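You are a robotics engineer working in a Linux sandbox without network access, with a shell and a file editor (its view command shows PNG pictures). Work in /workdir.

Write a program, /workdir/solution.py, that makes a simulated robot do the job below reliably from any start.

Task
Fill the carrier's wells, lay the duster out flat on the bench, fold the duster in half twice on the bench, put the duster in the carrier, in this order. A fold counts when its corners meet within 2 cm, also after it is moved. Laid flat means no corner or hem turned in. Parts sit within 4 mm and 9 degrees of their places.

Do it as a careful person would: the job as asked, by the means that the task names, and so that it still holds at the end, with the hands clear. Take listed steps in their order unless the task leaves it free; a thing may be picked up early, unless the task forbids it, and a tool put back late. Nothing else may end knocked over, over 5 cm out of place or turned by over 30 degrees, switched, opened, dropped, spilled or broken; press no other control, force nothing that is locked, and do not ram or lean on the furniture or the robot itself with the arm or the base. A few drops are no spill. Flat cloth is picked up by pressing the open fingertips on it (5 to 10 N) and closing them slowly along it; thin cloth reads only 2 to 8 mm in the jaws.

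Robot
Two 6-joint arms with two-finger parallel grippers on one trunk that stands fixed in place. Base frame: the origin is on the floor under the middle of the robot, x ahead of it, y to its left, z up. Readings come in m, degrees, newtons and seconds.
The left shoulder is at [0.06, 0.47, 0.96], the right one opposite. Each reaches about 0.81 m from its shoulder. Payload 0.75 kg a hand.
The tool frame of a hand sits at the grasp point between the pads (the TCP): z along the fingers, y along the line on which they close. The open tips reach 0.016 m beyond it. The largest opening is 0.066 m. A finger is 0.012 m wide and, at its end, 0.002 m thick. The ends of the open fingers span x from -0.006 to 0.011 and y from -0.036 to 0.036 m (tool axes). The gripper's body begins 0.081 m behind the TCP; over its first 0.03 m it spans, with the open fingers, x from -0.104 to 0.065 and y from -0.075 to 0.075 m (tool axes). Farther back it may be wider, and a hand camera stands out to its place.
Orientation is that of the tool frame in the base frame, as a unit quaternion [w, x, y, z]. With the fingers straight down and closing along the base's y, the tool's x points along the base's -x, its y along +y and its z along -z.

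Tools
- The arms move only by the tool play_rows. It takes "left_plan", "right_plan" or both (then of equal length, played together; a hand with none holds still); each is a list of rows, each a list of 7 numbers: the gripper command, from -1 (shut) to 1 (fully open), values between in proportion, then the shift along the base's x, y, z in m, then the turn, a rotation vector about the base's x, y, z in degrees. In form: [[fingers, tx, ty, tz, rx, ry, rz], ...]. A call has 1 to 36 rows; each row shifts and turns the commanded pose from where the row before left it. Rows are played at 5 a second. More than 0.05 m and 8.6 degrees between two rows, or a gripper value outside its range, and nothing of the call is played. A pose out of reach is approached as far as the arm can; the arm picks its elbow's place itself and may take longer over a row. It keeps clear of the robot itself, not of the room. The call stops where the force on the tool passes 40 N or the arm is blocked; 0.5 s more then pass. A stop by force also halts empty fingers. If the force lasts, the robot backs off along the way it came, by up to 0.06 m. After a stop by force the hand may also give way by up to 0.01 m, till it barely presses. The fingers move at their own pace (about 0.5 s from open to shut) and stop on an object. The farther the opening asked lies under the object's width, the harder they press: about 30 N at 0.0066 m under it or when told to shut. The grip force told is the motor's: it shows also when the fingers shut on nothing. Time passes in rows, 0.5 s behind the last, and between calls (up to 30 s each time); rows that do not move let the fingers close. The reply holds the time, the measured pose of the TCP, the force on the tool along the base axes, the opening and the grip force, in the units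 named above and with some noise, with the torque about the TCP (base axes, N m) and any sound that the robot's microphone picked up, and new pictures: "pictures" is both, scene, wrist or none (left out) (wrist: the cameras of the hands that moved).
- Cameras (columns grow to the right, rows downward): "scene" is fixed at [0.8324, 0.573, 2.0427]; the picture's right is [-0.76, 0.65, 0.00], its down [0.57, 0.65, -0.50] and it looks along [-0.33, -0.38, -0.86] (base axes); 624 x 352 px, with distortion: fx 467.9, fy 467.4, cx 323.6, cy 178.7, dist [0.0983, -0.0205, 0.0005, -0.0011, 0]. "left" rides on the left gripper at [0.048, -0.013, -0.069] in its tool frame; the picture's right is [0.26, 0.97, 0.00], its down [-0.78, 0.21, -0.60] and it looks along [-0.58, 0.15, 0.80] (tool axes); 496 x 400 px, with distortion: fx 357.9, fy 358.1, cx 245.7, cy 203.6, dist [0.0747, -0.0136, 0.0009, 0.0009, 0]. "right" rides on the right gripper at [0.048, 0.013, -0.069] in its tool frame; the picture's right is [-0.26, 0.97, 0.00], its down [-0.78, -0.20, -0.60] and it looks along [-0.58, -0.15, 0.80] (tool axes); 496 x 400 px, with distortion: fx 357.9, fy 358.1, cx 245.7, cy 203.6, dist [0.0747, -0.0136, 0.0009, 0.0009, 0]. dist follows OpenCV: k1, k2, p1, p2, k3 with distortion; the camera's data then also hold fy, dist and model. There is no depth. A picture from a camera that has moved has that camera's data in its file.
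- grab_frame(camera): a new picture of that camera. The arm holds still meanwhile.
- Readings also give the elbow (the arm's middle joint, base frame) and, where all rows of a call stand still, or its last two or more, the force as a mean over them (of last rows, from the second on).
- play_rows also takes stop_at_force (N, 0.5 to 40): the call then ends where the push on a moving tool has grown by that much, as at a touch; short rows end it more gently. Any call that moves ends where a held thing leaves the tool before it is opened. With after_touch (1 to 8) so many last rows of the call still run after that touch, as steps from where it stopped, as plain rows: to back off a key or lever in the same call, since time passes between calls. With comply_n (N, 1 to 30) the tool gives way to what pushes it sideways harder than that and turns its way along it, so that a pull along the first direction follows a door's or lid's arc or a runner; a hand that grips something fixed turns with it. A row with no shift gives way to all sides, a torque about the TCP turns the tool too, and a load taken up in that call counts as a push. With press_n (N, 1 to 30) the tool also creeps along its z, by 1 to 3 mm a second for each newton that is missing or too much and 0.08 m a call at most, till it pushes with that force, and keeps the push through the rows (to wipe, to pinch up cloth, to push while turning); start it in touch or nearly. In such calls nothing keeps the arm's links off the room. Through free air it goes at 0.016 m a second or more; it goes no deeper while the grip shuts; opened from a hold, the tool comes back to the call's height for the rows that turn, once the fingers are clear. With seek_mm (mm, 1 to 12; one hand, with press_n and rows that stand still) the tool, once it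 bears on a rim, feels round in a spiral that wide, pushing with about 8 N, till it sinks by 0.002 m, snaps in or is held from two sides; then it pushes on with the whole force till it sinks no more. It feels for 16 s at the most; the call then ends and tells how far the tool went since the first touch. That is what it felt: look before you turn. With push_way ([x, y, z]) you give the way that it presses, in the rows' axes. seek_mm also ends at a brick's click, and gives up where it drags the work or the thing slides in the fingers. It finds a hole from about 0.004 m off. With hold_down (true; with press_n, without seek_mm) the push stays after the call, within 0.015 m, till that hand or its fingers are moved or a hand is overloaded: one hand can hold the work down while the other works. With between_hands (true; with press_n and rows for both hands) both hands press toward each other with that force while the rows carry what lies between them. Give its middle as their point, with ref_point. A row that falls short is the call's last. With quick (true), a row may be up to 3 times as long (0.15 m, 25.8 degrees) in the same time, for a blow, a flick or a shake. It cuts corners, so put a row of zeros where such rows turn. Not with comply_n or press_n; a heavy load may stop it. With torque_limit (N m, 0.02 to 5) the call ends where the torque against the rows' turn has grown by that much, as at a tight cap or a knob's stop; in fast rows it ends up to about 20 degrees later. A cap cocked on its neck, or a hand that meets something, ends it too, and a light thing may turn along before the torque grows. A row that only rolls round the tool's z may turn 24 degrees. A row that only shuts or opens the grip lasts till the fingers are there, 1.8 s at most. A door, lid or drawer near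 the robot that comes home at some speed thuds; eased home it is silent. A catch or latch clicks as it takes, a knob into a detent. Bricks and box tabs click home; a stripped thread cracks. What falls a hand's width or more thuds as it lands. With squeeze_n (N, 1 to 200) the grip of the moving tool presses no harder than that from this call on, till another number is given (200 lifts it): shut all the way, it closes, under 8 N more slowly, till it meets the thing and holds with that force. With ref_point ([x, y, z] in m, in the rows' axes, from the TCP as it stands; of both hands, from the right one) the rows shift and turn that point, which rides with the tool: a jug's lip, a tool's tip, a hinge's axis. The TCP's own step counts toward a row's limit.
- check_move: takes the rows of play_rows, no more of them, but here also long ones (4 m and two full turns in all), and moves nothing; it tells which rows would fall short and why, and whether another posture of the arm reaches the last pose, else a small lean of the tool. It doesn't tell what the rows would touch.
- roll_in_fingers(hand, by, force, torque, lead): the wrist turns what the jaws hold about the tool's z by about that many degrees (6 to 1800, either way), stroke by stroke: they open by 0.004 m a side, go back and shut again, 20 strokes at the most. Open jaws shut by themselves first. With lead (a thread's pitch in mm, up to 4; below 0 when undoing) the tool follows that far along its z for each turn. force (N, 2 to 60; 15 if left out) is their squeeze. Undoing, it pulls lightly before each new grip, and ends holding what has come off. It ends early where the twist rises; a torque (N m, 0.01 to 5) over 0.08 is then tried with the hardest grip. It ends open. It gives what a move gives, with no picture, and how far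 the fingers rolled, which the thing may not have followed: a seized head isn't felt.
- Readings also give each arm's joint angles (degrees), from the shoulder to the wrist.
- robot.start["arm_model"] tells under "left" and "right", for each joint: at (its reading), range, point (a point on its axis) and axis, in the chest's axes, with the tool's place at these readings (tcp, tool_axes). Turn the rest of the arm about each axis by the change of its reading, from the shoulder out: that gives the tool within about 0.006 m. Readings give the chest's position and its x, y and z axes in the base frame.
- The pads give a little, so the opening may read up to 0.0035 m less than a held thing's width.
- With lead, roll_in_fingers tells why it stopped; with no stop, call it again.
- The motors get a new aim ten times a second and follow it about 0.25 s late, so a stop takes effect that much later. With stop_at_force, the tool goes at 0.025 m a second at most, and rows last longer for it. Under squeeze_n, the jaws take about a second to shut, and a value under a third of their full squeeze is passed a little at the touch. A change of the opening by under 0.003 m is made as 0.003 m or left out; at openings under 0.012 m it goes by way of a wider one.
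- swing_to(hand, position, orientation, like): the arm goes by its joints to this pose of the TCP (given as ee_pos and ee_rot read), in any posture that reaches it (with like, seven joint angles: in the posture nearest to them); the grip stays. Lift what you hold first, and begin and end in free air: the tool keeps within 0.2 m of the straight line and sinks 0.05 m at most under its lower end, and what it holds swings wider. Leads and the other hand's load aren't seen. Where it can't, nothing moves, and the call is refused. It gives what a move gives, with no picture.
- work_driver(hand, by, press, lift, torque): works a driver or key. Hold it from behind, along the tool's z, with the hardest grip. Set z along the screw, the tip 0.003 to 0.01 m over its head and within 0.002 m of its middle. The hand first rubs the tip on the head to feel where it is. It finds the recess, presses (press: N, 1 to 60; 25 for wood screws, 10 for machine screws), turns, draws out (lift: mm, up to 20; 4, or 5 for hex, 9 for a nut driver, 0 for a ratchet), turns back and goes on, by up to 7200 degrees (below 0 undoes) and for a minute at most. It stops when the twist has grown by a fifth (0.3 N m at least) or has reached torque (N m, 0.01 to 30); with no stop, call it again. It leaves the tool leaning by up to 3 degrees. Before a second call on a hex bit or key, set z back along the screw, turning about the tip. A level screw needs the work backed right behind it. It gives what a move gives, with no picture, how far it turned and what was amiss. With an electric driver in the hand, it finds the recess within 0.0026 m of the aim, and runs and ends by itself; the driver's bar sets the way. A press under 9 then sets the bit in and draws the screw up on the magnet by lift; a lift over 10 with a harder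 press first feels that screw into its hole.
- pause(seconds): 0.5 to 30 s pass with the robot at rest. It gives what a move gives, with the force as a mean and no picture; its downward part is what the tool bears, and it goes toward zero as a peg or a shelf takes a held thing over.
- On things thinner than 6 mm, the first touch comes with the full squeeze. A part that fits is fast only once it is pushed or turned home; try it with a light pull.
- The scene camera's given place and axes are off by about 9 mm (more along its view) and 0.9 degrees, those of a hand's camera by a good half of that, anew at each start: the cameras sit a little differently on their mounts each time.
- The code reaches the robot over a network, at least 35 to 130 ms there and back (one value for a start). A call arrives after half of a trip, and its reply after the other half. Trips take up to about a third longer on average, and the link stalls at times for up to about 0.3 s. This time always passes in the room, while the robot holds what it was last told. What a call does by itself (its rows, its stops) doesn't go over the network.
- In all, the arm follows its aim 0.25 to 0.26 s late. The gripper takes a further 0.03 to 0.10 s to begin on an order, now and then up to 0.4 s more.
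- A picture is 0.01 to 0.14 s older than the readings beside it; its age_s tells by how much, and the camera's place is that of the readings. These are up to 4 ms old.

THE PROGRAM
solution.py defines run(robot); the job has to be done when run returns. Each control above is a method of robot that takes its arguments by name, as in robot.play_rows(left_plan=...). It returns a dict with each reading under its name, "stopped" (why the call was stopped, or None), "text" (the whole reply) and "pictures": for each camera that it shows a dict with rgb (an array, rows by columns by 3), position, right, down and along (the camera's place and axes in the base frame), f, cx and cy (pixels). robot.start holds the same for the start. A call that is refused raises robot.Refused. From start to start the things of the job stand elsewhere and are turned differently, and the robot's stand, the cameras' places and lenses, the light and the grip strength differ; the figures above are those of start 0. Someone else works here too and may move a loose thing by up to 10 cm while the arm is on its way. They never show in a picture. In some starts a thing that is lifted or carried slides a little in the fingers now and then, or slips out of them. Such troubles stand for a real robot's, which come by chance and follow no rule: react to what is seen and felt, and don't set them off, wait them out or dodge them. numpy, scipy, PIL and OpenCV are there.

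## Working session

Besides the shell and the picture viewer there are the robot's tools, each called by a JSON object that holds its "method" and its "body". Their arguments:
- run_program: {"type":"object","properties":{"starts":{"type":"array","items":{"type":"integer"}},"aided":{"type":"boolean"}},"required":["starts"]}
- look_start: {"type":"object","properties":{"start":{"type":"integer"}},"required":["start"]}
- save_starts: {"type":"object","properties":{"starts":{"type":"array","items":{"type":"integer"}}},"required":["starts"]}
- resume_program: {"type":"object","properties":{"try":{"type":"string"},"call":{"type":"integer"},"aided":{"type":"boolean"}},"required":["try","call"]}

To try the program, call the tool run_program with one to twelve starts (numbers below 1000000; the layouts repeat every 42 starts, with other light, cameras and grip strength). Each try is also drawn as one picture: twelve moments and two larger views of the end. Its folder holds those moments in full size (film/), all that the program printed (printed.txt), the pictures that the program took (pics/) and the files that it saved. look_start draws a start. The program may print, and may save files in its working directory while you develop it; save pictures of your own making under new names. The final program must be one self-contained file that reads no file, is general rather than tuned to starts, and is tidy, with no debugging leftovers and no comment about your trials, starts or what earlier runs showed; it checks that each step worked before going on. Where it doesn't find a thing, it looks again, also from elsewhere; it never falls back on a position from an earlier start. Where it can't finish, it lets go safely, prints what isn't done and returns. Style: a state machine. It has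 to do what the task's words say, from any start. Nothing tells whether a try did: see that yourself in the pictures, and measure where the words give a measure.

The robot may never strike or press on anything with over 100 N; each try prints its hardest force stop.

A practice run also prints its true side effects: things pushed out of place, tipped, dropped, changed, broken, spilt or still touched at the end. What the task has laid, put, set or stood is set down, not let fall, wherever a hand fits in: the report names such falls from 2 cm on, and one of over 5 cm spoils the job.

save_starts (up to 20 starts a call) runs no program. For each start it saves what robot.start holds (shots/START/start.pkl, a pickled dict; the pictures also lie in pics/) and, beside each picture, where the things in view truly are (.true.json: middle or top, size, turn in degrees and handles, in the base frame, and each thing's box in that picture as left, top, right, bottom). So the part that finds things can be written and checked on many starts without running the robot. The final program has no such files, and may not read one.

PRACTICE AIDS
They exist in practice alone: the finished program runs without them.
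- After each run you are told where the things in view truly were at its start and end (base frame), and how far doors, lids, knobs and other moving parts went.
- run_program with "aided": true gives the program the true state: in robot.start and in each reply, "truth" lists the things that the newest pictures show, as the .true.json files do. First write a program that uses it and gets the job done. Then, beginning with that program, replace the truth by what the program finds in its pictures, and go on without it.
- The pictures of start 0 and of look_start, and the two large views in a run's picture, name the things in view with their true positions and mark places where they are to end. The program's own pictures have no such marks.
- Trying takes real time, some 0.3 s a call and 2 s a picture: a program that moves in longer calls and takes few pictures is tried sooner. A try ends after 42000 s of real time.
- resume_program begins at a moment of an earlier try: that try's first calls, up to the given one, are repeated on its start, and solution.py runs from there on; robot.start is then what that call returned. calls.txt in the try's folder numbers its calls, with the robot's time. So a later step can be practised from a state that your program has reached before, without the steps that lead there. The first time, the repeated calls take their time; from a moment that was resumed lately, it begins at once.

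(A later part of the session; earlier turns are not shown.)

```bash
cd /workdir/dev; cat d_setup.py g_job.py e_cloth.py
```

```text
from a_core import *


# ---------------------------------------------------------------- getting ready

def park(rig, *arms):
    """Take the hands up, then back beside the shoulders."""
    goals = {}
    for arm in arms:
        side = np.sign(arm.shoulder[1])
        rest = pose(hand(10 * side), (arm.shoulder[0] + 0.27, arm.shoulder[1] + 0.06 * side, BENCH + 0.27))
        lifted = shifted(arm.tool, UP * max(0.0, BENCH + 0.2 - arm.tool[2, 3]))
        while arm.stretch(lifted) > 0.97:
            lifted = shifted(lifted, -0.01 * way(arm.toward(lifted[:3, 3])))
        goals[arm] = [lifted, rest]
    rig.move(goals, speed=0.2)


def viewpoint(arm, point, distance, yaw=0.0, lean=0.0, sway=0.0, floor=BENCH + 0.15, spot=(0.0, -0.1)):
    """A pose within reach that shows the point, as near as may be to the one asked for."""
    toward = arm.toward(point)
    for more in range(0, 70, 4):
        for sign in (1, -1):
            for farther in (0.0, 0.04, 0.08, 0.12, 0.18):
                rotation = turn(way(toward) * np.radians(sway)) @ hand(toward + yaw, lean + sign * more, toward)
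                tool = arm.aiming(rotation, point, distance + farther, spot)
                if tool[2, 3] > floor and rotation[2, 2] < -0.6 and arm.reaches(tool):
                    return tool
    raise Setback("no pose shows that place")


def calibrate_fingers(rig, calibration, arm):
    """Find the camera's place on the hand, from the fingertips against the bare bench."""
    side = np.sign(arm.shoulder[1])
    for x, y, yaw in ((0.55, 0.1, 0), (0.56, 0.25, -20), (0.5, 0.0, -40), (0.5, 0.4, 0), (0.55, 0.0, 20)):
        place = (x, y * side + (0.0 if side > 0 else -0.2), BENCH + 0.19)
        tool = pose(hand(arm.toward(place) + yaw * side, 12), place)
        if arm.reaches(tool):
            rig.move({arm: tool}, speed=0.2)
            if calibration.add_fingertips(arm, rig.look(arm)):
                return
    raise Setback("the fingertips are not seen")


def guess_carrier(rig):
    """Roughly where the carrier stands: from the scene camera, else from the right hand's."""
    low, high = (0.15, -0.8), (0.85, 0.5)
    carrier, score = search_carrier(rig.look_scene(), low, high, range(-180, 180, 4))
    if score > 8:
        return carrier
    for x, y in ((0.4, -0.35), (0.4, -0.15), (0.4, -0.55), (0.6, -0.35), (0.6, -0.1), (0.4, 0.05)):
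        rig.move({rig.right: viewpoint(rig.right, (x, y, BENCH), 0.42, lean=-15)}, speed=0.2)
        carrier, score = search_carrier(rig.look(rig.right), low, high, range(-180, 180, 4))
        if score > 9.5:
            return carrier
    raise Setback("the carrier is not found")


def calibrate_arm(rig, calibration, arm, carrier, angles):
    """Look at the wells' rings from several sides."""
    seen = 0
    for distance, yaw, lean, sway in angles:
        if calibration.place is not None:
            carrier = calibration.carrier
        middle, heading = apply(carrier, WELLS_MIDDLE), bearing(carrier[:3, 0])
        rig.move({arm: viewpoint(arm, middle, distance, yaw, lean, sway, spot=(0.0, -0.15))}, speed=0.2)
        seen += calibration.add_rings(arm, rig.look(arm), middle - 0.22, middle + 0.22, heading + np.arange(-12, 13, 4))
    if seen < 3:
        raise Setback("the wells' rings are not seen")


RIGHT_ANGLES = ((0.32, -10, -15, 0), (0.26, -70, -10, 15), (0.26, -20, 20, -15), (0.26, 40, -5, -12),
                (0.24, 0, -30, 10), (0.25, -35, 5, 25), (0.24, -10, 0, 0))
LEFT_ANGLES = ((0.32, 0, 0, 0), (0.32, -35, 0, 0), (0.32, 30, 0, 0), (0.36, 0, 15, 20), (0.3, -10, 10, -20))
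from c_parts import *


# ---------------------------------------------------------------- the state machine

class Job:
    """Each state is a method that does one step, checks it and returns the next state."""

    patience = 24       # visits to one state

    def __init__(self, robot):
        self.rig = Rig(robot)
        self.calibration = Calibration(self.rig)
        self.parts = make_parts()
        self.waiting = list(self.parts)
        self.held = self.goals = None       # the carried part in the tool frame, and where it may go
        self.setbacks = collections.Counter()

    @property
    def carrier(self):
        return self.calibration.carrier

    def run(self, state):
        visits = collections.Counter()
        while state is not None and visits[state] < self.patience:
            visits[state] += 1
            try:
                state = state()
            except Setback as setback:
                print(f"{state.__name__}: {setback}")
                state = self.recover(state)

    def recover(self, state):
        let_go(self.rig)
        self.setbacks[state] += 1
        if self.setbacks[state] > 5:
            return None
        return self.find_parts

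    def get_ready(self):
        rig = self.rig
        park(rig, rig.left, rig.right)
        guess = guess_carrier(rig)
        for arm, angles in ((rig.right, RIGHT_ANGLES), (rig.left, LEFT_ANGLES)):
            calibrate_fingers(rig, self.calibration, arm)
            calibrate_arm(rig, self.calibration, arm, guess, angles)
            park(rig, arm)
        return self.find_parts

    # -------- the wells

    def solids(self, part, margin=0.0):
        return carrier_solids(self.carrier) + [solid(other, margin if other in self.waiting else margin / 2)
                                               for other in self.parts if other is not part and other.frame is not None]

    def find_parts(self):
        """Look over the bench round the carrier until every loose part has been seen."""
        scores = dict.fromkeys(self.waiting, SURE)
        spots = [part.middle for part in self.waiting[:1] if part.frame is not None] + list(apply(self.carrier, [
            (0.2, 0.11, 0.03), (0.2, 0.0, 0.03), (0.2, -0.11, 0.03), (0.04, 0.07, 0), (0.02, -0.11, 0), (0.2, 0.22, 0),
            (0.3, 0.1, 0), (0.3, -0.1, 0), (0.2, -0.24, 0), (0.0, -0.25, 0), (-0.06, 0.07, 0), (0.02, 0.26, 0)]))
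        for number, spot in enumerate(spots):
            view, maps = look_down(self.rig, self.rig.right, spot, 0.34, -0.7 * self.rig.right.toward(spot))
            for part in self.waiting:
                if scores[part] < 0.68:
                    scores[part] = part.find(view, maps, scores[part], part.handled or number > 2)
            if min(scores.values()) > (0.55 if number < 5 else SURE):
                break
        for part in self.waiting:
            if scores[part] == SURE:
                part.frame = None
        self.waiting.sort(key=lambda part: part.frame is None)
        return self.take_part

    def take_part(self):
        rig, arm, part = self.rig, self.rig.right, self.waiting[0]
        if part.frame is None:
            raise Setback(f"the {part.name} is not found")
        view, maps = look_down(rig, arm, part.middle, 0.21, -0.5 * arm.toward(part.middle))
        score = part.find(view, maps, SURE)
        if score == SURE:
            raise Setback(f"the {part.name} is no longer where it was seen")
        well, part.handled = well_frame(self.carrier, part.name), True
        if length(apply(part.frame, UP * part.height) - apply(well, UP * part.height)) < 0.008:
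            return self.check_part
        print(part.name, 'score %.2f' % score, part.frame[:3, 3], part.frame[:3, 2], part.fallen)  # DEV
        hold, self.goals = plan_move(arm, part, self.carrier, self.solids(part, 0.003))
        if hold is None:
            self.waiting.append(self.waiting.pop(0))
            raise Setback(f"there is no room to take the {part.name}")
        grasp(rig, arm, part, hold)
        self.held = in_fingers(rig, arm, part, inverse(hold))
        return self.place_part

    def place_part(self):
        """Stand the part in its well or, where the grip does not allow that, in the compartment to take it anew."""
        rig, arm, part = self.rig, self.rig.right, self.waiting[0]
        aside = apply(self.carrier, COMPARTMENT)
        for goals in (self.goals, standing_aside(self.carrier, True), [part.frame]):
            _, goal = cheapest(arm, part, goals, inverse(self.held), SPARE / 2, self.solids(part))
            if goal is not None:
                way_ = plan_carry(arm, part, self.held, goal @ inverse(self.held), self.solids(part, 0.012), aside)
                for leg in (way_[0], way_[1:], shifted(goal @ inverse(self.held), UP * 0.038)):
                    rig.move({arm: leg}, speed=0.1)
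                    still_held(arm, part)
                self.held = in_fingers(rig, arm, part, self.held)
                if set_down(rig, arm, part, self.held, goal):
                    part.frame, part.fallen = goal, bool(goal[2, 2] < 0.5)
                    return self.check_part if length(gap(goal, well_frame(self.carrier, part.name))[3:]) < 0.005 else self.take_part
        raise Setback(f"the {part.name} cannot be set down")

    def check_part(self):
        part = self.waiting[0]
        spot = 0.6 * part.middle + 0.4 * apply(self.carrier, WELLS_MIDDLE)
        for yaw in (0, 30):
            view, maps = look_down(self.rig, self.rig.right, spot, 0.26, yaw - 0.7 * self.rig.right.toward(spot))
            follow_carrier(self.calibration, view)
            if seated(part, view, maps, well_frame(self.carrier, part.name)):
                self.waiting.pop(0)
                return self.take_part if self.waiting else None
        raise Setback(f"the {part.name} is not seen in its well")
from d_setup import *


# ---------------------------------------------------------------- seeing the duster

def yellowness(view):
    """Above zero where the picture shows the duster's colour."""
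    red, green, blue = np.moveaxis(blur(view.rgb, 0.7), -1, 0)
    hue = np.minimum(green - 0.62 * red, 1.08 * red - green) / (green + 12)
    strength = (green - blue) / (green + 20)
    pale = view.clear & (strength < 0.27) & (hue > 0) & (green > 90)
    bench = np.percentile(strength[pale], 70) if pale.sum() > 500 else 0.17
    return np.minimum(strength - bench - 0.13, 2 * hue)


class Outline:
    """The duster from straight above, pieced together from views."""

    def __init__(self, middle, half, step=0.002, height=BENCH + 0.003):
        self.grid, self.height = Grid(middle[:2] - half, middle[:2] + half, step), height
        self.colour = np.full(self.grid.shape, -0.2, np.float32)
        self.known = np.zeros(self.grid.shape, bool)
        self.mask = self.known.copy()
        self.rim = np.zeros((0, 3))

    def add(self, view):
        colour, seen = self.grid.unwarp(view, yellowness(view), self.height)
        fresh = seen & ~self.known
        self.colour[fresh], self.known = colour[fresh], self.known | seen
        patches, count = ndimage.label(ndimage.binary_opening(self.colour > 0))
        if count:
            self.mask = ndimage.binary_fill_holes(patches == np.bincount(patches.ravel())[1:].argmax() + 1)
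            contour = max(cv2.findContours(np.uint8(self.mask), cv2.RETR_EXTERNAL, cv2.CHAIN_APPROX_NONE)[0], key=len)
            self.cells = contour[:, 0, ::-1]
            self.rim = np.c_[self.grid.place(self.cells), np.full(len(contour), BENCH)]
        return self

    @property
    def area(self):
        return self.mask.sum() * self.grid.step ** 2

    @property
    def middle(self):
        return at_height(self.grid.place(np.argwhere(self.mask).mean(0)), BENCH)

    def depth(self, points):
        """How far inside the outline these points lie."""
        field = ndimage.distance_transform_edt(self.mask) - ndimage.distance_transform_edt(~self.mask)
        return sample(field, self.grid.cells(np.atleast_2d(points))[..., ::-1]) * self.grid.step

    def unseen(self):
        """The middle of the longest stretch where the duster runs out of the views, or None."""
        edges, count = ndimage.label(self.mask & ndimage.binary_dilation(~self.known, iterations=2), np.ones((3, 3)))
        if not count:
            return None
        cells = np.argwhere(edges == np.bincount(edges.ravel())[1:].argmax() + 1)
        return at_height(self.grid.place(cells.mean(0)), BENCH)

    def tips(self, reach=0.03):
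        """Corners of the outline as (point, inward direction, angle)."""
        along = np.r_[0, np.cumsum(length(np.diff(self.rim, axis=0, append=self.rim[:1])))]

        def at(distances):
            return np.stack([np.interp(distances, along[:-1], c, period=along[-1]) for c in self.rim.T], -1)
        back, ahead = unit(at(along[:-1] - reach) - self.rim), unit(at(along[:-1] + reach) - self.rim)
        angles = np.degrees(np.arccos(np.clip((back * ahead).sum(1), -1, 1)))
        inward = unit(back + ahead)
        hidden = ndimage.binary_dilation(~self.known, iterations=3)[tuple(self.cells.T)]
        angles[hidden | (self.depth(self.rim + inward * reach / 3) < 0)] = 180
        sharpest = ndimage.minimum_filter1d(angles, int(reach / self.grid.step) | 1, mode="wrap")
        return [(self.rim[i], inward[i], angles[i]) for i in np.flatnonzero((angles == sharpest) & (angles < 135))]


def survey(rig, arm, expected):
    """Look until the whole outline of the duster has been seen."""
    outline, aim = Outline(expected, 0.55), expected
    for sway in (0, 0, 0, 15, -15, 0):
        rig.move({arm: overhead(arm, aim, 0.46, sway)}, speed=0.3, grips={arm: 1})
        outline.add(rig.look(arm))
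        if outline.area < 0.002:
            raise Setback("the duster is not there")
        edge = outline.unseen()
        if edge is None:
            return outline
        aim = edge + 0.04 * unit(edge - outline.middle)
    raise Setback("the duster's outline is partly hidden")


# ---------------------------------------------------------------- handling the duster

def yaw_of(arm):
    return bearing(arm.tool[:3, 1]) - 90


def easiest(arm, tools):
    """The first pose well within reach, else the first within reach at all."""
    tools = [tool for tool in tools if arm.reaches(tool)]
    return next((tool for tool in tools if arm.stretch(tool) < 0.93), min(tools, key=arm.stretch, default=None))


def aloft(arm, point, yaw):
    """A pose with the fingertips at a point in the air, leaning as far as the reach needs."""
    most = 50 + 600 * np.clip(point[2] - BENCH - 0.01, 0, 0.06)
    tool = easiest(arm, [holding(hand(yaw, lean, arm.toward(point)), point) for lean in np.arange(0, most, 5)])
    if tool is None:
        raise Setback("a place is out of reach")
    return tool


def astride(arm, point, closing, freedom=45):
    """A pose with both fingertips on the bench, closing along a bearing as nearly as reach allows."""
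    toward = arm.toward(point)
    for change in sorted(range(-freedom, freedom + 1, 15), key=abs):
        yaw = toward + wrap(closing + 90 + change - toward, 180)
        tool = easiest(arm, [holding(hand(yaw, lean), point) for lean in range(0, 46, 5)])
        if tool is not None:
            return tool
    raise Setback("a place on the duster is out of reach")


def clear_of_bench(arm, height=0.12):
    return aloft(arm, at_height(arm.tip, max(arm.tip[2], BENCH + height)), yaw_of(arm))


def overhead(arm, point, distance, yaw=0.0):
    """A pose that shows a point from as steeply above as the arm can reach."""
    toward, best = arm.toward(point), None
    for spot in (-0.15, -0.3):
        for lean in range(-25, 45, 5):
            tool = arm.aiming(hand(toward + yaw, lean, toward), point, distance, (0.0, spot))
            steepness = unit(apply(tool, arm.mount[:3, 3]) - point)[2] + 0.1 * spot
            if (best is None or steepness > best[0]) and tool[2, 3] > BENCH + 0.09 and arm.stretch(tool) < 0.95 \
                    and arm.reaches(tool):
                best = steepness, tool
    return viewpoint(arm, point, distance) if best is None else best[1]


def close_look(rig, arm, point, closing, opening):
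    """The outline round a point, from just above it."""
    rig.move({arm: [clear_of_bench(arm), overhead(arm, point, 0.24)]}, speed=0.25, grips={arm: 1})
    return Outline(point, 0.09, 0.001).add(rig.look(arm))


def pinch(rig, arm, point, closing, opening, force=7):
    """Press the open fingertips on the cloth and gather it between them."""
    tool = astride(arm, at_height(point, BENCH), closing)
    rig.move({arm: [shifted(tool, UP * 0.08), shifted(tool, UP * 0.045)]}, grips={arm: 2 * opening / OPENING - 1})
    rig.move({arm: shifted(tool, UP * 0.025)}, speed=0.08)
    rig.move({arm: shifted(tool, UP * 0.008)}, speed=0.06)
    rig.play({arm: [None] * 6}, press_n=force, push_way=[0, 0, -1])
    widths = np.r_[np.arange(opening - 0.005, 0.006, -0.005), 0, 0]
    if rig.play({arm: [None] * len(widths)}, {arm: 2 * widths / OPENING - 1}, press_n=force, push_way=[0, 0, -1]):
        rig.set_grip(arm, 0)
```

```bash
cd /workdir/dev; cat x_cloth.py f_flat.py devutil.py
```

```text
from devutil import *
from e_cloth import *
import e_cloth
def st(rig,arm,s):
    print(s,'#%d'%rig.robot.n,'t=%.1f'%rig.reply['time'],'tip',arm.tip,'F',arm.force,'w',arm.width,rig.reply['stopped'],flush=True)
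def corners(rig,say=''):
    d=duster(rig,say); return (np.array(d['own_corners']) if d else None), d
_add=Outline.add
def add(self,view):
    f,seen=self.grid.unwarp(view,view.rgb,self.height)
    if not hasattr(self,'rgb'): self.rgb=np.zeros(self.grid.shape+(3,),np.uint8)
    m=seen&~self.known; self.rgb[m]=np.clip(f[m],0,255)
    return _add(self,view)
Outline.add=add
def draw(o,name,c=None,marks=(),size=480):
    im=np.ascontiguousarray(o.rgb[...,::-1])
    if o.grid.shape[0]>300:
        m=o.grid.cells(o.middle).astype(int); h=int(0.27/o.grid.step); lo=np.maximum(m-h,0); im=im[lo[0]:lo[0]+2*h,lo[1]:lo[1]+2*h]
    else: lo=np.zeros(2)
    k=size/im.shape[0]; im=cv2.resize(im,None,fx=k,fy=k,interpolation=cv2.INTER_CUBIC)
    P=lambda p:tuple(int(v) for v in ((o.grid.cells(p)-lo+0.5)*k)[::-1])
    for p,u,a in o.tips(): cv2.line(im,P(p),P(p+u*0.012),(255,0,0),1); cv2.putText(im,'%d'%a,P(p-u*0.012),0,0.4,(255,0,0),1)
    if c is not None:
        for i,q in enumerate(c): cv2.circle(im,P(q),4,(0,0,255),1); cv2.putText(im,str(i),P(q+0.006),0,0.5,(0,0,255),1)
    for q in marks: cv2.drawMarker(im,P(q),(0,160,0),0,8)
    cv2.imwrite('top_%s.png'%name,im)
def snap(rig,arm,name,p):
    o=survey(rig,arm,np.array(p)); c,d=corners(rig,name+' area %.4f'%o.area); draw(o,name,c); return o,c
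def carry(rig,arm,points,yaw,speed=0.2):
    rig.move({arm:[aloft(arm,np.array(p),yaw) for p in points]},speed=speed); st(rig,arm,'carried')
def both(rig,pl,pr,yl,yr,speed=0.2):
    L,R=rig.left,rig.right
    rig.move({L:[aloft(L,np.array(p),yl) for p in pl],R:[aloft(R,np.array(p),yr) for p in pr]},speed=speed); st(rig,L,'L'); st(rig,R,'R')
def release(rig,*arms,width=0.03):
    rig.play({a:[None]*3 for a in arms},{a:2*width/OPENING-1 for a in arms})
    rig.move({a:clear_of_bench(a) for a in arms})
def draglay(rig,arm,start,end,yaw,L=0.45,speed=0.2):
    start=at_height(start,BENCH); end=at_height(end,BENCH); dd=unit(end-start); D=length(end-start)
    carry(rig,arm,[arm.tip+UP*0.1],yaw_of(arm))
    if arm.width<0.0012: raise Setback('lost')
    carry(rig,arm,[at_height(arm.tip*0.5+start*0.5,BENCH+L*0.85),start+UP*L],yaw); corners(rig,'hanging')
    carry(rig,arm,[start+dd*D*f+UP*(0.03+(L-0.03)*(1-f)) for f in (0.25,0.5,0.75,1)]+[end+UP*0.012],yaw,speed)
def pinch_tip(rig,arm,p,u,name,opening=0.035,inset=0.012):
    o=close_look(rig,arm,p+0.01*u,bearing(u),opening)
    t=min(o.tips(0.025),key=lambda t:length(t[0]-p)); print('tip moved',t[0]-p,t[2])
    p,u=t[:2]; q=p+inset*u; c,d=corners(rig); draw(o,name,c,[q+u*opening/2,q-u*opening/2])
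    pinch(rig,arm,q,bearing(u),opening); st(rig,arm,'pinched aim %s'%q)
def take_tip(rig,arm,p,u,name,opening=0.035,inset=0.03,rel=90):
    for k in range(3):
        o=close_look(rig,arm,p+0.02*u,bearing(u)+rel,0.066)
        t=min(o.tips(0.035),key=lambda t:length(t[0]-p)); print('tip moved',t[0]-p,t[2])
        p,u=t[:2]; q=p+(inset+0.008*k)*u; c,d=corners(rig); w=way(bearing(u)+rel); draw(o,name+str(k),c,[q+w*opening/2,q-w*opening/2])
        pinch(rig,arm,q,bearing(w),opening); st(rig,arm,'pinched aim %s'%q); rig.look(arm)
        rig.move({arm:shifted(arm.tool,UP*0.03)},speed=0.08); st(rig,arm,'lifted')
        if arm.width>0.0012: return
    raise Setback('no hold')
def adopt(rig,robot,n):
    rig.robot=Proxy(robot,n); rig.take(robot.start)
    for a in rig.arms: a.slack=np.zeros(6); a.grip=-1. if a.width<0.01 else 2*a.width/OPENING-1
def sidelook(rig,arm,p,dist=0.4):
    t=arm.toward(p)
    for lean in (55,50,45,40,35,30):
        for d in (dist,dist+0.05,dist+0.1):
            T=arm.aiming(hand(t,lean),p,d,(0,-0.1))
            if arm.reaches(T) and T[2,3]>0.92:
                rig.move({arm:T},speed=0.25,grips={arm:1}); return rig.look(arm)
from x_cloth import *
SIDE=0.33
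def W(C,x,y,z=0): return apply(C,(x,y+0.065,z))
def take(rig,arm,p,u,name,opening=0.032,inset=0.028,rel=90,keep=False):
    for k in range(3):
        o=close_look(rig,arm,p+0.02*u,bearing(u)+rel,0.066)
        tips=[t for t in o.tips(0.03) if length(t[0]-p)<0.05]
        if not tips: draw(o,name+'x'); raise Setback('tip lost')
        t=min(tips,key=lambda t:length(t[0]-p)); print('tip moved',t[0]-p,'angle %.0f'%t[2],'dir change %.0f'%wrap(bearing(t[1])-bearing(u)))
        p=t[0]; u=t[1] if not keep else unit(u+t[1]); q=p+(inset+0.006*k)*u; w=way(bearing(u)+rel); draw(o,name+str(k),None,[q+w*opening/2,q-w*opening/2],300)
        pinch(rig,arm,q,bearing(w),opening); st(rig,arm,'pinched aim %s'%q)
        arm.inward=wrap(bearing(u)-yaw_of(arm)); arm.anchor=arm.tip
        rig.move({arm:shifted(arm.tool,UP*0.025)},speed=0.08); st(rig,arm,'lifted')
        if arm.width>0.0012: return
    raise Setback('no hold')
def go(rig,plans,speed=0.2):
    """plans: arm -> list of (point, inward bearing)"""
    why=rig.move({a:[aloft(a,p,b-a.inward) for p,b in pl] for a,pl in plans.items()},speed=speed)
    for a in plans:
        if a.width<0.0012: raise Setback('lost')
    if why: print('WHY',why)
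def inward(arm): return yaw_of(arm)+arm.inward
def shake(rig,arms,direction,amp=0.09,n=3):
    v=way(direction)*amp
    steps=[-0.5,0]+[1,0,-1,0]*n+[0.5]
    rig.take(rig.robot.play_rows(quick=True,**{a.side+'_plan':[[-1,*map(float,s*v),0,0,0] for s in steps] for a in arms}))
def lay_path(start,d,H,total):
    """hand path from above the touch-down point"""
    return [start+d*total*f+UP*(0.014+(H-0.014)*h) for f,h in ((0.2,0.78),(0.45,0.5),(0.7,0.22),(0.88,0.05),(1,0))]
def kite(rig,C,p,u,tag):
    L=rig.left; yaw=bearing(C[:3,0])
    take(rig,L,p,u,tag+'t')
    start=W(C,-0.06,0.21); d=way(yaw+58); b=bearing(-d)
    go(rig,{L:[(L.tip+UP*0.15,inward(L)),(W(C,0.0,0.33,0.5),b)]})
    shake(rig,[L],L.toward(L.tip)+90); shake(rig,[L],L.toward(L.tip),0.07,2); corners(rig,'shaken')
    go(rig,{L:[(start+UP*0.47,b)]})
    go(rig,{L:[(q,b) for q in lay_path(start,d,0.44,0.44)]}); corners(rig,'laid'); end=L.tip
    release(rig,L)
    o,c=snap(rig,L,tag,start+d*0.22)
    tips=o.tips(); far=max(tips,key=lambda t:length(t[0]-end)); near=max(tips,key=lambda t:length(t[0]-far[0]))
    print('span',length(far[0]-near[0]),far,near)
    return o,far,near
def two(rig,mid,across,span,bl,br,**k):
    L,R=rig.left,rig.right; h=way(across)*span/2
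    go(rig,{L:[(m+h,bl) for m in mid],R:[(m-h,br) for m in mid]},**k)
def lift2(rig):
    L,R=rig.left,rig.right
    go(rig,{a:[(a.tip+UP*0.1,inward(a))] for a in (L,R)})
def triangle(rig,C,far,near,tag):
    L,R=rig.left,rig.right; yaw=bearing(C[:3,0]); axis=unit(near[0]-far[0])
    take(rig,L,near[0],near[1],tag+'l',keep=True); take(rig,R,far[0],unit(far[1]+axis),tag+'r',keep=True)
    span=length(L.anchor-R.anchor)+0.01; print('span',span); lift2(rig)
    y=0.2+span/2
    two(rig,[W(C,-0.05,y,0.3)],yaw+90,span,yaw-90,yaw+90); shake(rig,[L,R],yaw,0.08,2); corners(rig,'stretched')
    start=W(C,-0.12,y)
    two(rig,[start+UP*0.25]+lay_path(start,way(yaw),0.23,0.25),yaw+90,span,yaw-90,yaw+90); corners(rig,'laid')
    release(rig,L)
    o,c=snap(rig,L,tag,start+way(yaw)*0.1)
    return o
def tauten(rig,most=0.46):
    L,R=rig.left,rig.right; w=unit((L.tip-R.tip)*[1,1,0]); base=None
    while length(L.tip-R.tip)<most:
        before=length(L.tip-R.tip)
        rig.move({L:shifted(L.tool,w*0.014)},speed=0.08)
        pull=(R.force-L.force)@w/2; span=length(L.tip-R.tip)
        print('  span %.3f gain %.3f pull %.1f'%(span,span-before,pull))
        if base is None: base=pull
        if span-before<0.007 or pull-base>3: break
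    return span
def lay(rig,C,span,y,xs,zs,bl,br,speed=0.2):
    yaw=bearing(C[:3,0])
    two(rig,[W(C,x,y+span/2,z) for x,z in zip(xs,zs)],yaw+90,span,yaw+bl,yaw+br,speed=speed)
def hem_pinch(rig,arm,p,a,b,name,opening=0.03,edge=0.007,side=0.018,force=7):
    """corner p; a: into the cloth across the held hem; b: along the held hem"""
    for k in range(3):
        o=close_look(rig,arm,p+0.02*(a+b),0,0)
        t=min(o.tips(0.04),key=lambda t:length(t[0]-p)); print('tip moved',t[0]-p,'angle %.0f'%t[2]); p=t[0]
        q=p+a*(edge+0.003*k+opening/2)+b*side; draw(o,name+str(k),None,[q+a*opening/2,q-a*opening/2],300)
        pinch(rig,arm,q,bearing(a),opening,force); st(rig,arm,'pinched aim %s'%q)
        arm.inward=wrap(bearing(a)-yaw_of(arm)); arm.anchor=arm.tip
        rig.move({arm:shifted(arm.tool,UP*0.015)},speed=0.08); st(rig,arm,'lifted')
        if arm.width>0.0012: return
    raise Setback('no hold')
def square(o,C):
    P=[t[0] for t in o.tips(0.05)]; m=o.middle
    return [max(P,key=lambda p:(p-m)@(C[:3,:3]@np.array([sx,sy,0]))) for sx,sy in ((-1,1),(-1,-1),(1,1),(1,-1))]
def pairs(c):
    return np.round([length(c[i]-c[j]) for i in range(4) for j in range(i)],3)
def variant():
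    k=int(open('/workdir/ck/variant').read()); open('/workdir/ck/variant','w').write(str(k+1)); return k
def tilt(T,axis,deg):
    return holding(turn(axis*np.radians(deg))@T[:3,:3],apply(T,TIP))
G=lambda w:2*w/OPENING-1
def lower_tip(rot,w):
    s=-np.sign(rot[2,1]); return TIP+np.array([0,s*(w/2+0.002),0])
def scoop(rig,arm,p,a,yaw,lean,w,force,depth=0.025,tag=''):
    rot=hand(yaw,lean,bearing(a)); loc=lower_tip(rot,w); s=at_height(p-a*0.015,BENCH)
    T=holding(rot,s,loc); print('reach',arm.reaches(T),arm.stretch(T))
    rig.move({arm:[shifted(T,UP*0.08),shifted(T,UP*0.03)]},grips={arm:G(w)}); rig.move({arm:shifted(T,UP*0.006)},speed=0.06)
    rig.play({arm:[None]*6},press_n=force,push_way=[0,0,-1]); print('down',apply(arm.tool,loc),arm.force)
    n=int((0.015+depth)/0.004)
    rig.take(rig.robot.play_rows(**{arm.side+'_plan':[[G(w),*map(float,a*0.004),0,0,0]]*n},press_n=force,push_way=[0,0,-1])); print('slid',apply(arm.tool,loc),arm.force)
    corners(rig,'slid'); rig.look(arm)
    return rot,apply(arm.tool,loc)
def edge_pinch(rig,arm,p,u,d,force=7,margin=0.008,follow=1.0,lead=0.003,tip=0.0,rise=0.0):
    """p on the hem, u inward; inner finger d inside"""
    w=d+margin; q=at_height(p+u*(d-w/2),BENCH)
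    T=astride(arm,q,bearing(u),0); T=tilt(T,np.cross(u,UP),tip)
    rig.move({arm:[shifted(T,UP*0.08),shifted(T,UP*0.045)]},grips={arm:G(w)})
    rig.move({arm:shifted(T,UP*0.025)},speed=0.08); rig.move({arm:shifted(T,UP*0.008)},speed=0.06)
    rig.play({arm:[None]*6},press_n=force,push_way=[0,0,-1]); print('  down: inner at %.4f z %.4f'%((arm.tip-p)@u+arm.width/2,arm.tip[2]),arm.force)
    ws=np.r_[np.arange(w-0.005,0.006,-0.005),0,0]; ss=-np.diff(np.r_[w,np.maximum(ws,0.004)])/2*follow; ss[0]+=lead
    rig.take(rig.robot.play_rows(**{arm.side+'_plan':[[float(G(x)),*map(float,u*s),0,0,0] for x,s in zip(ws,ss)]},press_n=force,push_way=[0,0,-1])); arm.grip=-1.
    if rig.reply['stopped']: rig.set_grip(arm,0)
    print('  shut: inner at %.4f w %.4f'%((arm.tip-p)@u+arm.width/2,arm.width),arm.force)
    arm.inward=wrap(bearing(u)-yaw_of(arm)); arm.anchor=arm.tip
def shot(rig,arm,name): cv2.imwrite('g%s.png'%name,np.uint8(rig.look(arm).rgb[...,::-1]))
def pat(rig,arm,p,closing,w=0.03,force=5):
    T=astride(arm,at_height(p,BENCH),closing)
    rig.move({arm:shifted(T,UP*0.06)},grips={arm:G(w)}); rig.move({arm:shifted(T,UP*0.011)},speed=0.06)
    rig.play({arm:[None]*6},press_n=force,push_way=[0,0,-1]); print('  pat z %.4f'%arm.tip[2]); rig.move({arm:shifted(T,UP*0.06)})
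def hem(rig,arm,p,u):
    oo=close_look(rig,arm,p,0,0); s=np.arange(-0.03,0.04,0.0005); return p-u*s[np.argmax(oo.depth(p-s[:,None]*u)<0)]
def crease_grip(rig,arm,p,u,lean=45,w=0.04,push=0.016):
    y=arm.toward(p)+wrap(bearing(u)+90-arm.toward(p),180); rot=hand(y,lean,bearing(u)); T=lambda s,z,w:holding(rot,at_height(p+u*s,BENCH+z),lower_tip(rot,w))
    print('stretch',arm.stretch(T(push,0,w)))
    rig.move({arm:[T(-0.015,0.08,w),T(-0.015,0.03,w)]},grips={arm:G(w)}); rig.move({arm:T(-0.015,0.008,w)},speed=0.06)
    rig.play({arm:[None]*6},press_n=3,push_way=[0,0,-1]); z=apply(arm.tool,lower_tip(rot,w))[2]-BENCH; print('  down',z,arm.force)
    rig.move({arm:T(push,z,w)},speed=0.04); print('  slid',(apply(arm.tool,lower_tip(rot,w))-p)@u,apply(arm.tool,lower_tip(rot,w))[2],arm.force); shot(rig,arm,'0')
    ws=np.r_[np.arange(w-0.007,0.006,-0.007),0,0]
    rig.play({arm:[T(push,z+0.001,max(x,0.006)) for x in ws]},{arm:G(ws)}); st(rig,arm,'shut'); return y
import sys, pickle, time, os, copy
from a_core import *
np.set_printoptions(precision=4,suppress=True,linewidth=200)
def quiet():
    sys.stdout=open('log.txt','w',buffering=1)
def truth_of(reply):
    return {t['name']:t for t in reply.get('truth',[])}
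def pack(view):
    v=copy.copy(view); v.rgb=view.rgb.astype(np.uint8); return v
def unpack(v):
    v.rgb=v.rgb.astype(np.float32); return v
class Proxy:
    """counts calls; logs them"""
    def __init__(self,robot,n=0):
        self._r=robot; self.n=n; self.start=robot.start; self.Refused=robot.Refused; self.last=None; self.verbose=False
    def __getattr__(self,name):
        if name.startswith('_'): raise AttributeError(name)
        f=getattr(self._r,name)
        def g(**k):
            self.n+=1
            r=f(**k); self.last=r
            if self.verbose or r.get('stopped'): print('   STOP',str(r.get('stopped'))[11:90])
            if 'out of reach' in r.get('text',''): print('   #%d'%self.n,[l for l in r['text'].split('\n') if 'out of reach' in l])
            return r
        return g
def save(name,rig,*more):
    rob=rig.robot; rig.robot=None; rep=rig.reply; rig.reply={k:v for k,v in rep.items() if k!='pictures'}
    os.makedirs('/workdir/ck',exist_ok=True)
    pickle.dump((rob.n,os.path.basename(os.getcwd()),rig,more),open('/workdir/ck/%s.pkl'%name,'wb'))
    rig.robot=rob; rig.reply=rep
    print('CHECKPOINT',name,'try',os.path.basename(os.getcwd()),'call',rob.n,file=sys.__stdout__); print('CHECKPOINT',name,rob.n)
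def load(name,robot):
    n,_,rig,more=pickle.load(open('/workdir/ck/%s.pkl'%name,'rb'))
    rig.robot=Proxy(robot,n)
    return (rig,)+more
def duster(rig,say=''):
    r=rig.robot.grab_frame(camera='scene'); d=truth_of(r).get('duster')
    if d: print(say,'#%d'%rig.robot.n,'open',d['lies_open'],'top',d['top_z'],'own',d['own_corners'],{k:v for k,v in d.items() if k not in('name','centre','corners','top_z','own_corners','lies_open','box')})
    return d

_look=Rig.look
def look(self,arm):
    v=_look(self,arm); os.makedirs('views',exist_ok=True); w=copy.copy(v); w.rgb=cv2.imencode('.png',np.uint8(np.clip(v.rgb,0,255)))[1]; w.clear=np.packbits(v.clear)
    w.width=arm.width; w.truth=truth_of(self.reply)
    pickle.dump(w,open('views/%03d_%s.pkl'%(self.robot.n,arm.side[0]),'wb')); return v
Rig.look=look
def getview(f):
    v=pickle.load(open(f,'rb')); v.rgb=cv2.imdecode(v.rgb,1).astype(np.float32); v.clear=np.unpackbits(v.clear).reshape(v.rgb.shape[:2])>0; return v
import builtins
_print=builtins.print
def numbered(proxy):
    builtins.print=lambda *a,**k:_print('%3d'%proxy.n,*a,**k)
```

```bash
cd /workdir/dev; cat c_parts.py; sed -n 1,45p b_sight.py; cat sol_parts.py; cat shown.sh; cat vw.py
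```

```text
from d_setup import *
from b_sight import *


# ---------------------------------------------------------------- room for the hand

OVER_PARTS = BENCH + 0.13       # fingertips at this height pass over everything
SPARE = 0.016                   # the fingers go in this much wider than the part


def hand_points(opening):
    """Points on the fingers, the camera and the front of the gripper's body, in the tool frame."""
    fingers = [(x, side * y, TIP[2] - back) for back in np.arange(0, 0.1, 0.008) for side in (1, -1)
               for x in np.linspace(-0.004 - 0.313 * back, 0.01 + 0.222 * back, 4)
               for y in np.linspace(opening / 2, opening / 2 + 0.003 + 0.37 * back, 3)]
    body = [(x, y, -0.081) for x in np.linspace(-0.104, 0.065, 12) for y in np.linspace(-0.075, 0.075, 11)
            if abs(x) < 0.05 or abs(y) < 0.035]
    camera = [(x, y, -0.066) for x in (0.035, 0.05, 0.065) for y in (-0.03, -0.015, 0, 0.015, 0.03)]
    return np.array(fingers + body + camera)


def solid(part, margin=0.0):
    """An obstacle: the frame of its foot, its half sizes and the radius by which its plan is rounded."""
    half = part.points.max(0) * ([0, 0, 0.5] if part.round else [1, 1, 0.5]) + UP * margin / 4
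    return part.frame, half, part.radius * part.round + margin


def carrier_solids(carrier):
    """The deck and the walls with their handles."""
    boxes = (((0, -0.112), (0.112, 0.068, DECK / 2)), ((0.11, 0), (0.003, 0.18, 0.016)),
             ((-0.11, 0), (0.003, 0.18, 0.016)), ((0, 0.188), (0.112, 0.013, 0.017)), ((0, -0.188), (0.112, 0.013, 0.017)))
    return [(carrier @ pose(position=(x, y, 0)), np.array(half), 0.0) for (x, y), half in boxes]


def clearance(points, solids):
    least = points[:, 2].min() - BENCH
    for frame, half, radius in solids:
        beyond = abs(apply(inverse(frame), points) - UP * half[2]) - half
        sideways = length(np.maximum(beyond[:, :2], 0)) + np.minimum(beyond[:, :2].max(1), 0) - radius
        least = min(least, np.maximum(sideways, beyond[:, 2]).min())
    return least


def backed(tool, distance):
    return shifted(tool, -distance * tool[:3, 2])


def hovering(tool):
    """The pose from which the hand goes in: back along its fingers and above everything."""
    tool = backed(tool, 0.07)
    return shifted(tool, UP * max(0.0, OVER_PARTS - apply(tool, hand_points(OPENING))[:, 2].min()))


def width_in(part, hold):
    return np.ptp(part.points @ hold[:3, 1])


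def alike(part, frame):
    """All poses in which the part takes up the same space as in this one."""
    return [frame @ pose(spin(yaw)) for yaw in range(0, 360, 10 if part.round else 180)]


def well_frame(carrier, name):
    return carrier @ pose(position=(*WELLS[name][0], FLOOR))


def standing_aside(carrier, anywhere):
    """Poses of a part that is stood in the empty compartment, to be taken anew."""
    spots = [(0, 0, 0)] + [(x, y, 0) for x in (-0.05, 0.05) for y in (-0.03, 0.05)] * anywhere
    return [carrier @ pose(spin(yaw), COMPARTMENT + spot) for spot in spots for yaw in range(0, 360, 15)]


def lying_aside(carrier, part):
    """Poses of a part that is laid in the compartment."""
    frames = []
    for heading, ahead, roll in itertools.product(range(0, 360, 20), (0.04, -0.02), (0,) if part.round else (0, 90)):
        rotation = spin(heading) @ turn([0, -np.pi / 2, 0]) @ spin(roll)
        top = apply(carrier, COMPARTMENT) + ahead * rotation[:, 2] - UP * (part.points @ rotation[2]).min()
        frames.append(holding(rotation, top, UP * min(part.height, 0.07)))
    return frames


def top_holds(part):
    """Ways to hold the part over its top (the tool in its frame), each behind a cost."""
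    depths = [(part.hold, 0.0, 0.0), (part.hold - 0.006, 0.009, 0.5)]
    if part.hold + 0.02 < part.height:
        depths.append((part.hold + 0.012, 0.0, 0.1))
    return [(cost + abs(lean) / 60, backed(pose(hand(yaw, lean), UP * height), back))
            for lean in sorted(range(-56, 57, 8), key=abs) for yaw in ((0,) if part.round else (0, 90))
            for height, back, cost in depths]


def side_holds(part):
    """Ways to hold a lying part, from its side: across its waist or, if it is short, by its ends."""
    grips = [(0, 0.5, 0.0), (180, 0.5, 0.0)]
    grips += [(yaw, 0.5, 0.3) for yaw in (90, 270)] if part.height < 0.055 else [
        (yaw, share, 0.2) for yaw in (0, 180) for share in (0.25, 0.7)]
    return [(cost + abs(lean) / 90 + 30 * back,
             pose(spin(roll) @ turn([0, np.pi / 2, 0]), UP * share * part.height) @ backed(pose(hand(yaw, lean)), back))
            for lean in (0, 12, -12, 24, -24, 36, 48) for roll in ((0,) if part.round else (0, 90))
            for yaw, share, cost in grips for back in (0.004, 0.011)]


def cheapest(arm, part, frames, hold, spare, solids):
    """Of these poses of the part, the one with most room and ease for the hand, behind its cost."""
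    points, rated = hand_points(min(width_in(part, hold) + spare, OPENING)), []
    for frame in frames:
        tool = frame @ hold
        if tool[2, 2] < -0.45 and abs(tool[2, 1]) < 0.6 and arm.stretch(tool) < 0.955:
            room = clearance(apply(tool, points), solids)
            twist = abs(wrap(bearing(tool[:3, 1]) - 90 - arm.toward(tool[:3, 3])))
            if room > -0.001:
                strain = 20 * max(0, arm.stretch(tool) - 0.91) + twist / 200 + abs(tool[2, 1])
                rated.append((120 * max(0, 0.008 - room) + strain, frame))
    for cost, frame in sorted(rated, key=lambda choice: choice[0]):
        if arm.reaches(frame @ hold) and arm.reaches(hovering(frame @ hold)):
            return cost, frame
    return np.inf, None


def plan_hold(arm, part, start, holds, goals, solids):
    """The hold with which the part is best taken up and set down at one of the goals, behind the cost."""
    best, starts = (np.inf, None), alike(part, start)
    for cost, hold in holds:
        if cost < best[0]:
            taking, frame = cheapest(arm, part, starts, hold, SPARE, solids)
            if cost + taking < best[0]:
                cost += taking + (cheapest(arm, part, goals, hold, SPARE / 2, solids)[0] if goals else 0.0)
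                if cost < best[0]:
                    best = cost, inverse(start) @ frame @ hold
    return best


def plan_move(arm, part, carrier, solids):
    """The hold for a part and where it may go with it: into its well or, failing that, a step nearer."""
    well, aside = alike(part, well_frame(carrier, part.name)), standing_aside(carrier, part.fallen)
    cost, hold = plan_hold(arm, part, part.frame, top_holds(part), well, solids)
    if cost > 1.2 and (part.fallen or length((part.middle - apply(carrier, COMPARTMENT))[:2]) > 0.08):
        other_cost, other_hold = plan_hold(arm, part, part.frame, top_holds(part), aside, solids)
        if other_cost + 0.7 < cost:
            return other_hold, aside
    if hold is not None or not part.fallen:
        return hold, well
    useful = [(cost, hold) for cost, hold in top_holds(part)
              if hold[2, 2] > -0.9 and cheapest(arm, part, well + aside, hold, SPARE / 2, solids)[0] < 2]
    lying = [(plan_hold(arm, part, frame, useful, None, solids)[0], frame) for frame in lying_aside(carrier, part)]
    for limit in min(cost for cost, _ in lying) + np.array([0.3, 1.0, np.inf]):
        goals = [goal for cost, frame in lying if cost <= limit for goal in alike(part, frame)]
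        _, hold = plan_hold(arm, part, part.frame, side_holds(part), goals, solids)
        if hold is not None:
            return hold, goals
    return None, None


def plan_carry(arm, part, held, last, solids, detour):
    """A low, clear way from where the hand is to above a tool pose. held: the part in the tool frame."""
    points = np.vstack([hand_points(arm.width), apply(held, part.points)])
    best = np.inf, None
    for height, share in itertools.product(np.arange(0.048, 0.14, 0.012), (0.0, 0.4, 0.8)):
        if height + 0.01 * share < best[0]:
            ends = [shifted(tool, UP * (BENCH + height - apply(tool, points)[:, 2].min())) for tool in (arm.tool, last)]
            bend = between(*ends, 2)[0]
            bend = shifted(bend, share * at_height(detour - bend[:3, 3], 0))
            swept = np.vstack([apply(tool, points) for tool in between(ends[0], bend, 10) + between(bend, ends[1], 10)[:-2]])
            cost = height + 0.01 * share + 10 * max(0.0, 0.012 - clearance(swept, solids))
            if cost < best[0]:
                best = cost, [ends[0], bend, ends[1]]
    return best[1]


# ---------------------------------------------------------------- handling the parts

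SURE = 0.33         # likeness from which a part counts as seen


def rise(rig, arm):
    """Take the hand up out from among the parts."""
    if apply(arm.tool, hand_points(arm.width))[:, 2].min() < OVER_PARTS - 0.01:
        rig.move({arm: [backed(arm.tool, 0.05), hovering(arm.tool)]}, speed=0.1)


def look_down(rig, arm, point, distance, yaw=0.0):
    """A view of a point from above the parts, and its colours. yaw: from the arm's own direction."""
    rise(rig, arm)
    tool = viewpoint(arm, point, distance, yaw, 12, floor=OVER_PARTS + 0.02, spot=(0.0, -0.18))
    rig.move({arm: tool}, speed=0.2, grips={arm: 1})
    view = rig.look(arm)
    return view, colour_maps(view)


def let_go(rig):
    """Lower a part that is still held until it touches down, and open the fingers."""
    arm = rig.right
    if arm.grip == -1 and arm.width > 0.012:
        rig.move({arm: shifted(arm.tool, UP * (BENCH - arm.tip[2]))}, speed=0.025, stop_at_force=8)
        rig.set_grip(arm, arm.width + 0.012)


def grasp(rig, arm, part, hold):
    """Go in, make sure that the part is still there, shut the fingers on it and lift it a little."""
    tool, width = part.frame @ hold, width_in(part, hold)
    rig.move({arm: [hovering(tool), backed(tool, 0.065)]}, grips={arm: order(width + SPARE)})
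    rig.move({arm: backed(tool, 0.04)}, speed=0.08)
    view = rig.look(arm)
    frame, share = part.fit(view, colour_maps(view), part.frame, part.freedom(part.fallen) * [1, 1, 1, 1, 1, 2])
    print('   near %.2f' % share, (frame[:3, 3] - part.frame[:3, 3]) * 1e3)  # DEV
    if share < 0.55:
        raise Setback(f"the {part.name} is no longer where it was seen")
    tool = frame @ hold
    stop = rig.move({arm: [backed(tool, 0.03), backed(tool, 0.012)]}, speed=0.06) or rig.move({arm: tool}, speed=0.04)
    if stop or length(gap(arm.tool, tool)[3:]) > 0.008:
        raise Setback(f"the hand did not get to the {part.name}")
    rig.settle({arm: tool}, 0.002, 2)
    rig.set_grip(arm, 0, squeeze_n=20 if part.round else 14)
    if abs(arm.width - width) > 0.007:
        rig.set_grip(arm, width + SPARE)
        raise Setback(f"the fingers missed the {part.name}")
    rig.move({arm: shifted(arm.tool, UP * 0.02)}, speed=0.06)
    still_held(arm, part)


def still_held(arm, part):
    if arm.width < 0.012:
        raise Setback(f"the {part.name} slipped out of the fingers")


def in_fingers(rig, arm, part, held):
    """Where the part now sits in the tool frame."""
    view, tool = rig.look(arm), arm.tool
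    still_held(arm, part)
    maps, freedom = colour_maps(view), np.zeros((6, 6))
    freedom[:3, :3], freedom[3:, 3:] = tool[:3, :3] * [0.03, 0.15, 0.03], tool[:3, :3] * [0.006, 0.0007, 0.008]
    best = part.fit(view, maps, tool @ held, freedom)
    if best[1] < 0.8:
        slid = [tool @ pose(turn([0, np.radians(pitch), 0]), (x, 0, z)) @ held
                for pitch in range(-30, 31, 10) for x in (-0.008, 0, 0.008) for z in (-0.008, 0, 0.008, 0.016)]
        slid.sort(key=lambda frame: -part.likeness(view, maps, frame)[0])
        best = max([best] + [part.fit(view, maps, frame, freedom) for frame in slid[:6]], key=lambda fit: fit[1])
    print('   in hand %.2f' % best[1], (gap(held, inverse(tool) @ best[0]) * np.repeat([57.3, 1e3], 3)).round(1), arm.width)  # DEV
    return inverse(tool) @ best[0] if best[1] > 0.5 else held


def set_down(rig, arm, part, held, goal):
    """Lower the part until its foot bears on the floor at the goal, and let it go there."""
    for attempt in range(4):
        over = shifted(goal @ inverse(held), UP * (DECK + 0.001))
        rig.move({arm: [shifted(over, UP * 0.005), over]}, speed=0.04)
        rig.settle({arm: over}, 0.001, 3)
        still_held(arm, part)
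        rig.move({arm: shifted(over, -UP * 0.016)}, speed=0.025, stop_at_force=9)
        for press in range(3):
            still_held(arm, part)
            height = (arm.tool @ held)[2, 3] - goal[2, 3]
            if height > 0.015 and attempt + press > 1:
                rig.play({arm: [None] * 8}, press_n=6, push_way=[0, 0, -1], seek_mm=5)
            elif height > 0.003 or not press:
                rig.play({arm: [None] * 7}, press_n=4 + press, push_way=[0, 0, -1])
        print('   down', ((arm.tool @ held)[:3, 3] - goal[:3, 3]) * 1e3)  # DEV
        if abs((arm.tool @ held)[2, 3] - goal[2, 3]) > 0.005 or arm.width < 0.012:
            held = in_fingers(rig, arm, part, held)
        if (arm.tool @ held)[2, 3] - goal[2, 3] < 0.007:
            rig.set_grip(arm, width_in(part, inverse(held)) + SPARE / 2)
            return True
        rig.move({arm: shifted(arm.tool, UP * 0.012)}, speed=0.04)
        held = in_fingers(rig, arm, part, held)
    return False


def seated(part, view, maps, well):
    """Whether the view shows the part standing in this well, rather than on its rim."""
    scores = []
    for shown, frame in ((part.sunk(), well), (part, shifted(well, UP * (DECK - FLOOR)))):
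        frame, share = shown.fit(view, maps, frame, np.diag([0.02, 0.02, 0.03, 0.002, 0.002, 0.001]))
        scores.append(share * shown.likeness(view, maps, frame, apart=0)[0])
        if length((apply(frame, UP * part.height) - well[:3, 3])[:2]) > 0.008:
            scores[-1] = 0.0
    print('   seated', np.round(scores, 2))  # DEV
    return scores[0] > max(0.3, scores[1] - 0.05)


def follow_carrier(calibration, view):
    """Keep track of the carrier, should it have been pushed. Returns whether its rings were seen."""
    carrier = calibration.carrier
    middle = apply(carrier, WELLS_MIDDLE)
    camera, _, agreeing = fit_rings(view, carrier, (0.005, 0.003, 0.0015), (0.015, 0.005))
    if agreeing < 60:
        seeming, _ = search_carrier(view, middle - 0.2, middle + 0.2, bearing(carrier[:3, 0]) + np.arange(-32, 33, 4))
        camera, _, agreeing = fit_rings(view, seeming, trust=(0.03, 0.01))
        if agreeing < 70:
            print('   rings lost', agreeing)  # DEV
            return False
    seeming = view.pose @ inverse(camera)
    found = view.on_level(view.pixels(apply(seeming, WELLS_MIDDLE)), BENCH + DECK)[0]
    print('   rings', agreeing, (found - middle) * 1e3, '%.1f' % (bearing(seeming[:3, 0]) - bearing(carrier[:3, 0])))  # DEV
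    if length(found - middle) > 0.0025 or abs(wrap(bearing(seeming[:3, 0]) - bearing(carrier[:3, 0]))) > 2:
        carrier = holding(spin(bearing(seeming[:3, 0])), found, WELLS_MIDDLE)
        calibration.place = np.array([*carrier[:2, 3], np.radians(bearing(carrier[:3, 0]))])
    return True
from a_core import *


# ---------------------------------------------------------------- seeing the parts

COLOURS = {     # hue and its spread (degrees), range of the saturation, range of the brightness
    "white": (43, 6, (0.0, 0.12), (85, 280)),
    "steel": (32, 8, (0.05, 0.35), (58, 190)),
    "black": (28, 6, (0.0, 0.16), (15, 70)),
    "red": (4.5, 3, (0.38, 2.0), (30, 170)),
    "green": (114, 8, (0.2, 1.0), (30, 150)),
    "blue": (216, 2, (0.4, 1.3), (52, 190)),
    "navy": (222, 2, (0.22, 1.2), (28, 90)),
    "orange": (21.5, 2, (0.48, 1.4), (42, 220)),
    "brown": (23, 2, (0.29, 0.66), (26, 88)),
}


def colour_traits(view):
    """Each pixel's tint, as a complex number (angle: hue, size: saturation), and its brightness."""
    rgb = blur(view.rgb, 0.8) + 12
    brightness = rgb.mean(2)
    return rgb @ np.complex64(np.exp(2j * np.pi * np.arange(3) / 3)) / brightness, brightness


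def colour_maps(view):
    """For each colour, how well each pixel matches it (0 to 1)."""
    tint, brightness = colour_traits(view)
    maps = {}
    for name, (hue, spread, saturations, brightnesses) in COLOURS.items():
        own = tint * np.complex64(np.exp(-1j * np.radians(hue)))
        nearest = np.clip(own.real, *saturations)
        misfit = ((own.imag / (0.035 + np.float32(np.radians(spread)) * nearest)) ** 2
                  + ((own.real - nearest) / (0.03 + 0.08 * nearest)) ** 2
                  + ((brightness / np.clip(brightness, *brightnesses) - 1) / 0.2) ** 2)
        maps[name] = 1 / (1 + misfit ** 2 / 4)
    return maps


def turned(*profile):
    """Corner points of a round piece, from (height, radius) pairs in mm."""
    angles = np.arange(32) * np.pi / 16
    return np.vstack([np.c_[r * np.cos(angles), r * np.sin(angles), np.full(32, z)] for z, r in profile]) / 1000


import sys; sys.path.insert(0,'/workdir/dev')
from devutil import *
from g_job import *
def run(robot):
    quiet(); S=os.getcwd().split('start')[-1]; job=Job(Proxy(robot)); numbered(job.rig.robot); job.run(job.get_ready); park(job.rig,job.rig.right); job.setbacks.clear(); save('filled_'+S,job.rig,job.calibration)
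#!/bin/bash
# usage: shown.sh n cols scale globs...   (the n newest runs)
cd /workdir; n=$1; c=$2; s=$3; shift 3; f=""
for d in $(ls -dtr runs/*_start* | tail -$n); do echo "== $d"; cut -c1-${W:-200} $d/log.txt | grep -E "${P:-.}" | tail -${N:-40}
for g in "$@"; do case $g in last:*) IFS=: read _ k p <<<"$g"; f="$f $(ls $d/pics/*$p.png 2>/dev/null | tail -$k)";; first:*) IFS=: read _ j k p <<<"$g"; f="$f $(ls $d/pics/*$p.png 2>/dev/null | tail -n +$j | head -$k)";; *) f="$f $(ls $d/$g 2>/dev/null)";; esac; done; done
if [ -n "${f// /}" ]; then python3 dev/mp.py $c $s $f; else python3 -c "import cv2,numpy as np; cv2.imwrite('/workdir/dev/v.png',np.zeros((8,8,3),np.uint8))"; fi
import sys,glob; sys.path.insert(0,'/workdir/dev')
from devutil import *
from mont import mont
# vw.py cols scale run:from-to ...
ims=[]
for a in sys.argv[3:]:
    r,k=a.split(':'); lo,hi=map(int,k.split('-'))
    for f in sorted(glob.glob('/workdir/runs/%s*/views/*.pkl'%r)):
        if lo<=int(os.path.basename(f).split('_')[0])<=hi:
            im=cv2.resize(np.uint8(getview(f).rgb[...,::-1]),None,fx=float(sys.argv[2]),fy=float(sys.argv[2]),interpolation=cv2.INTER_AREA); cv2.putText(im,os.path.basename(f)[:-4],(3,14),0,0.5,(0,0,255),1); ims.append(im)
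cv2.imwrite('/workdir/dev/v.png',mont(ims,int(sys.argv[1])))
```

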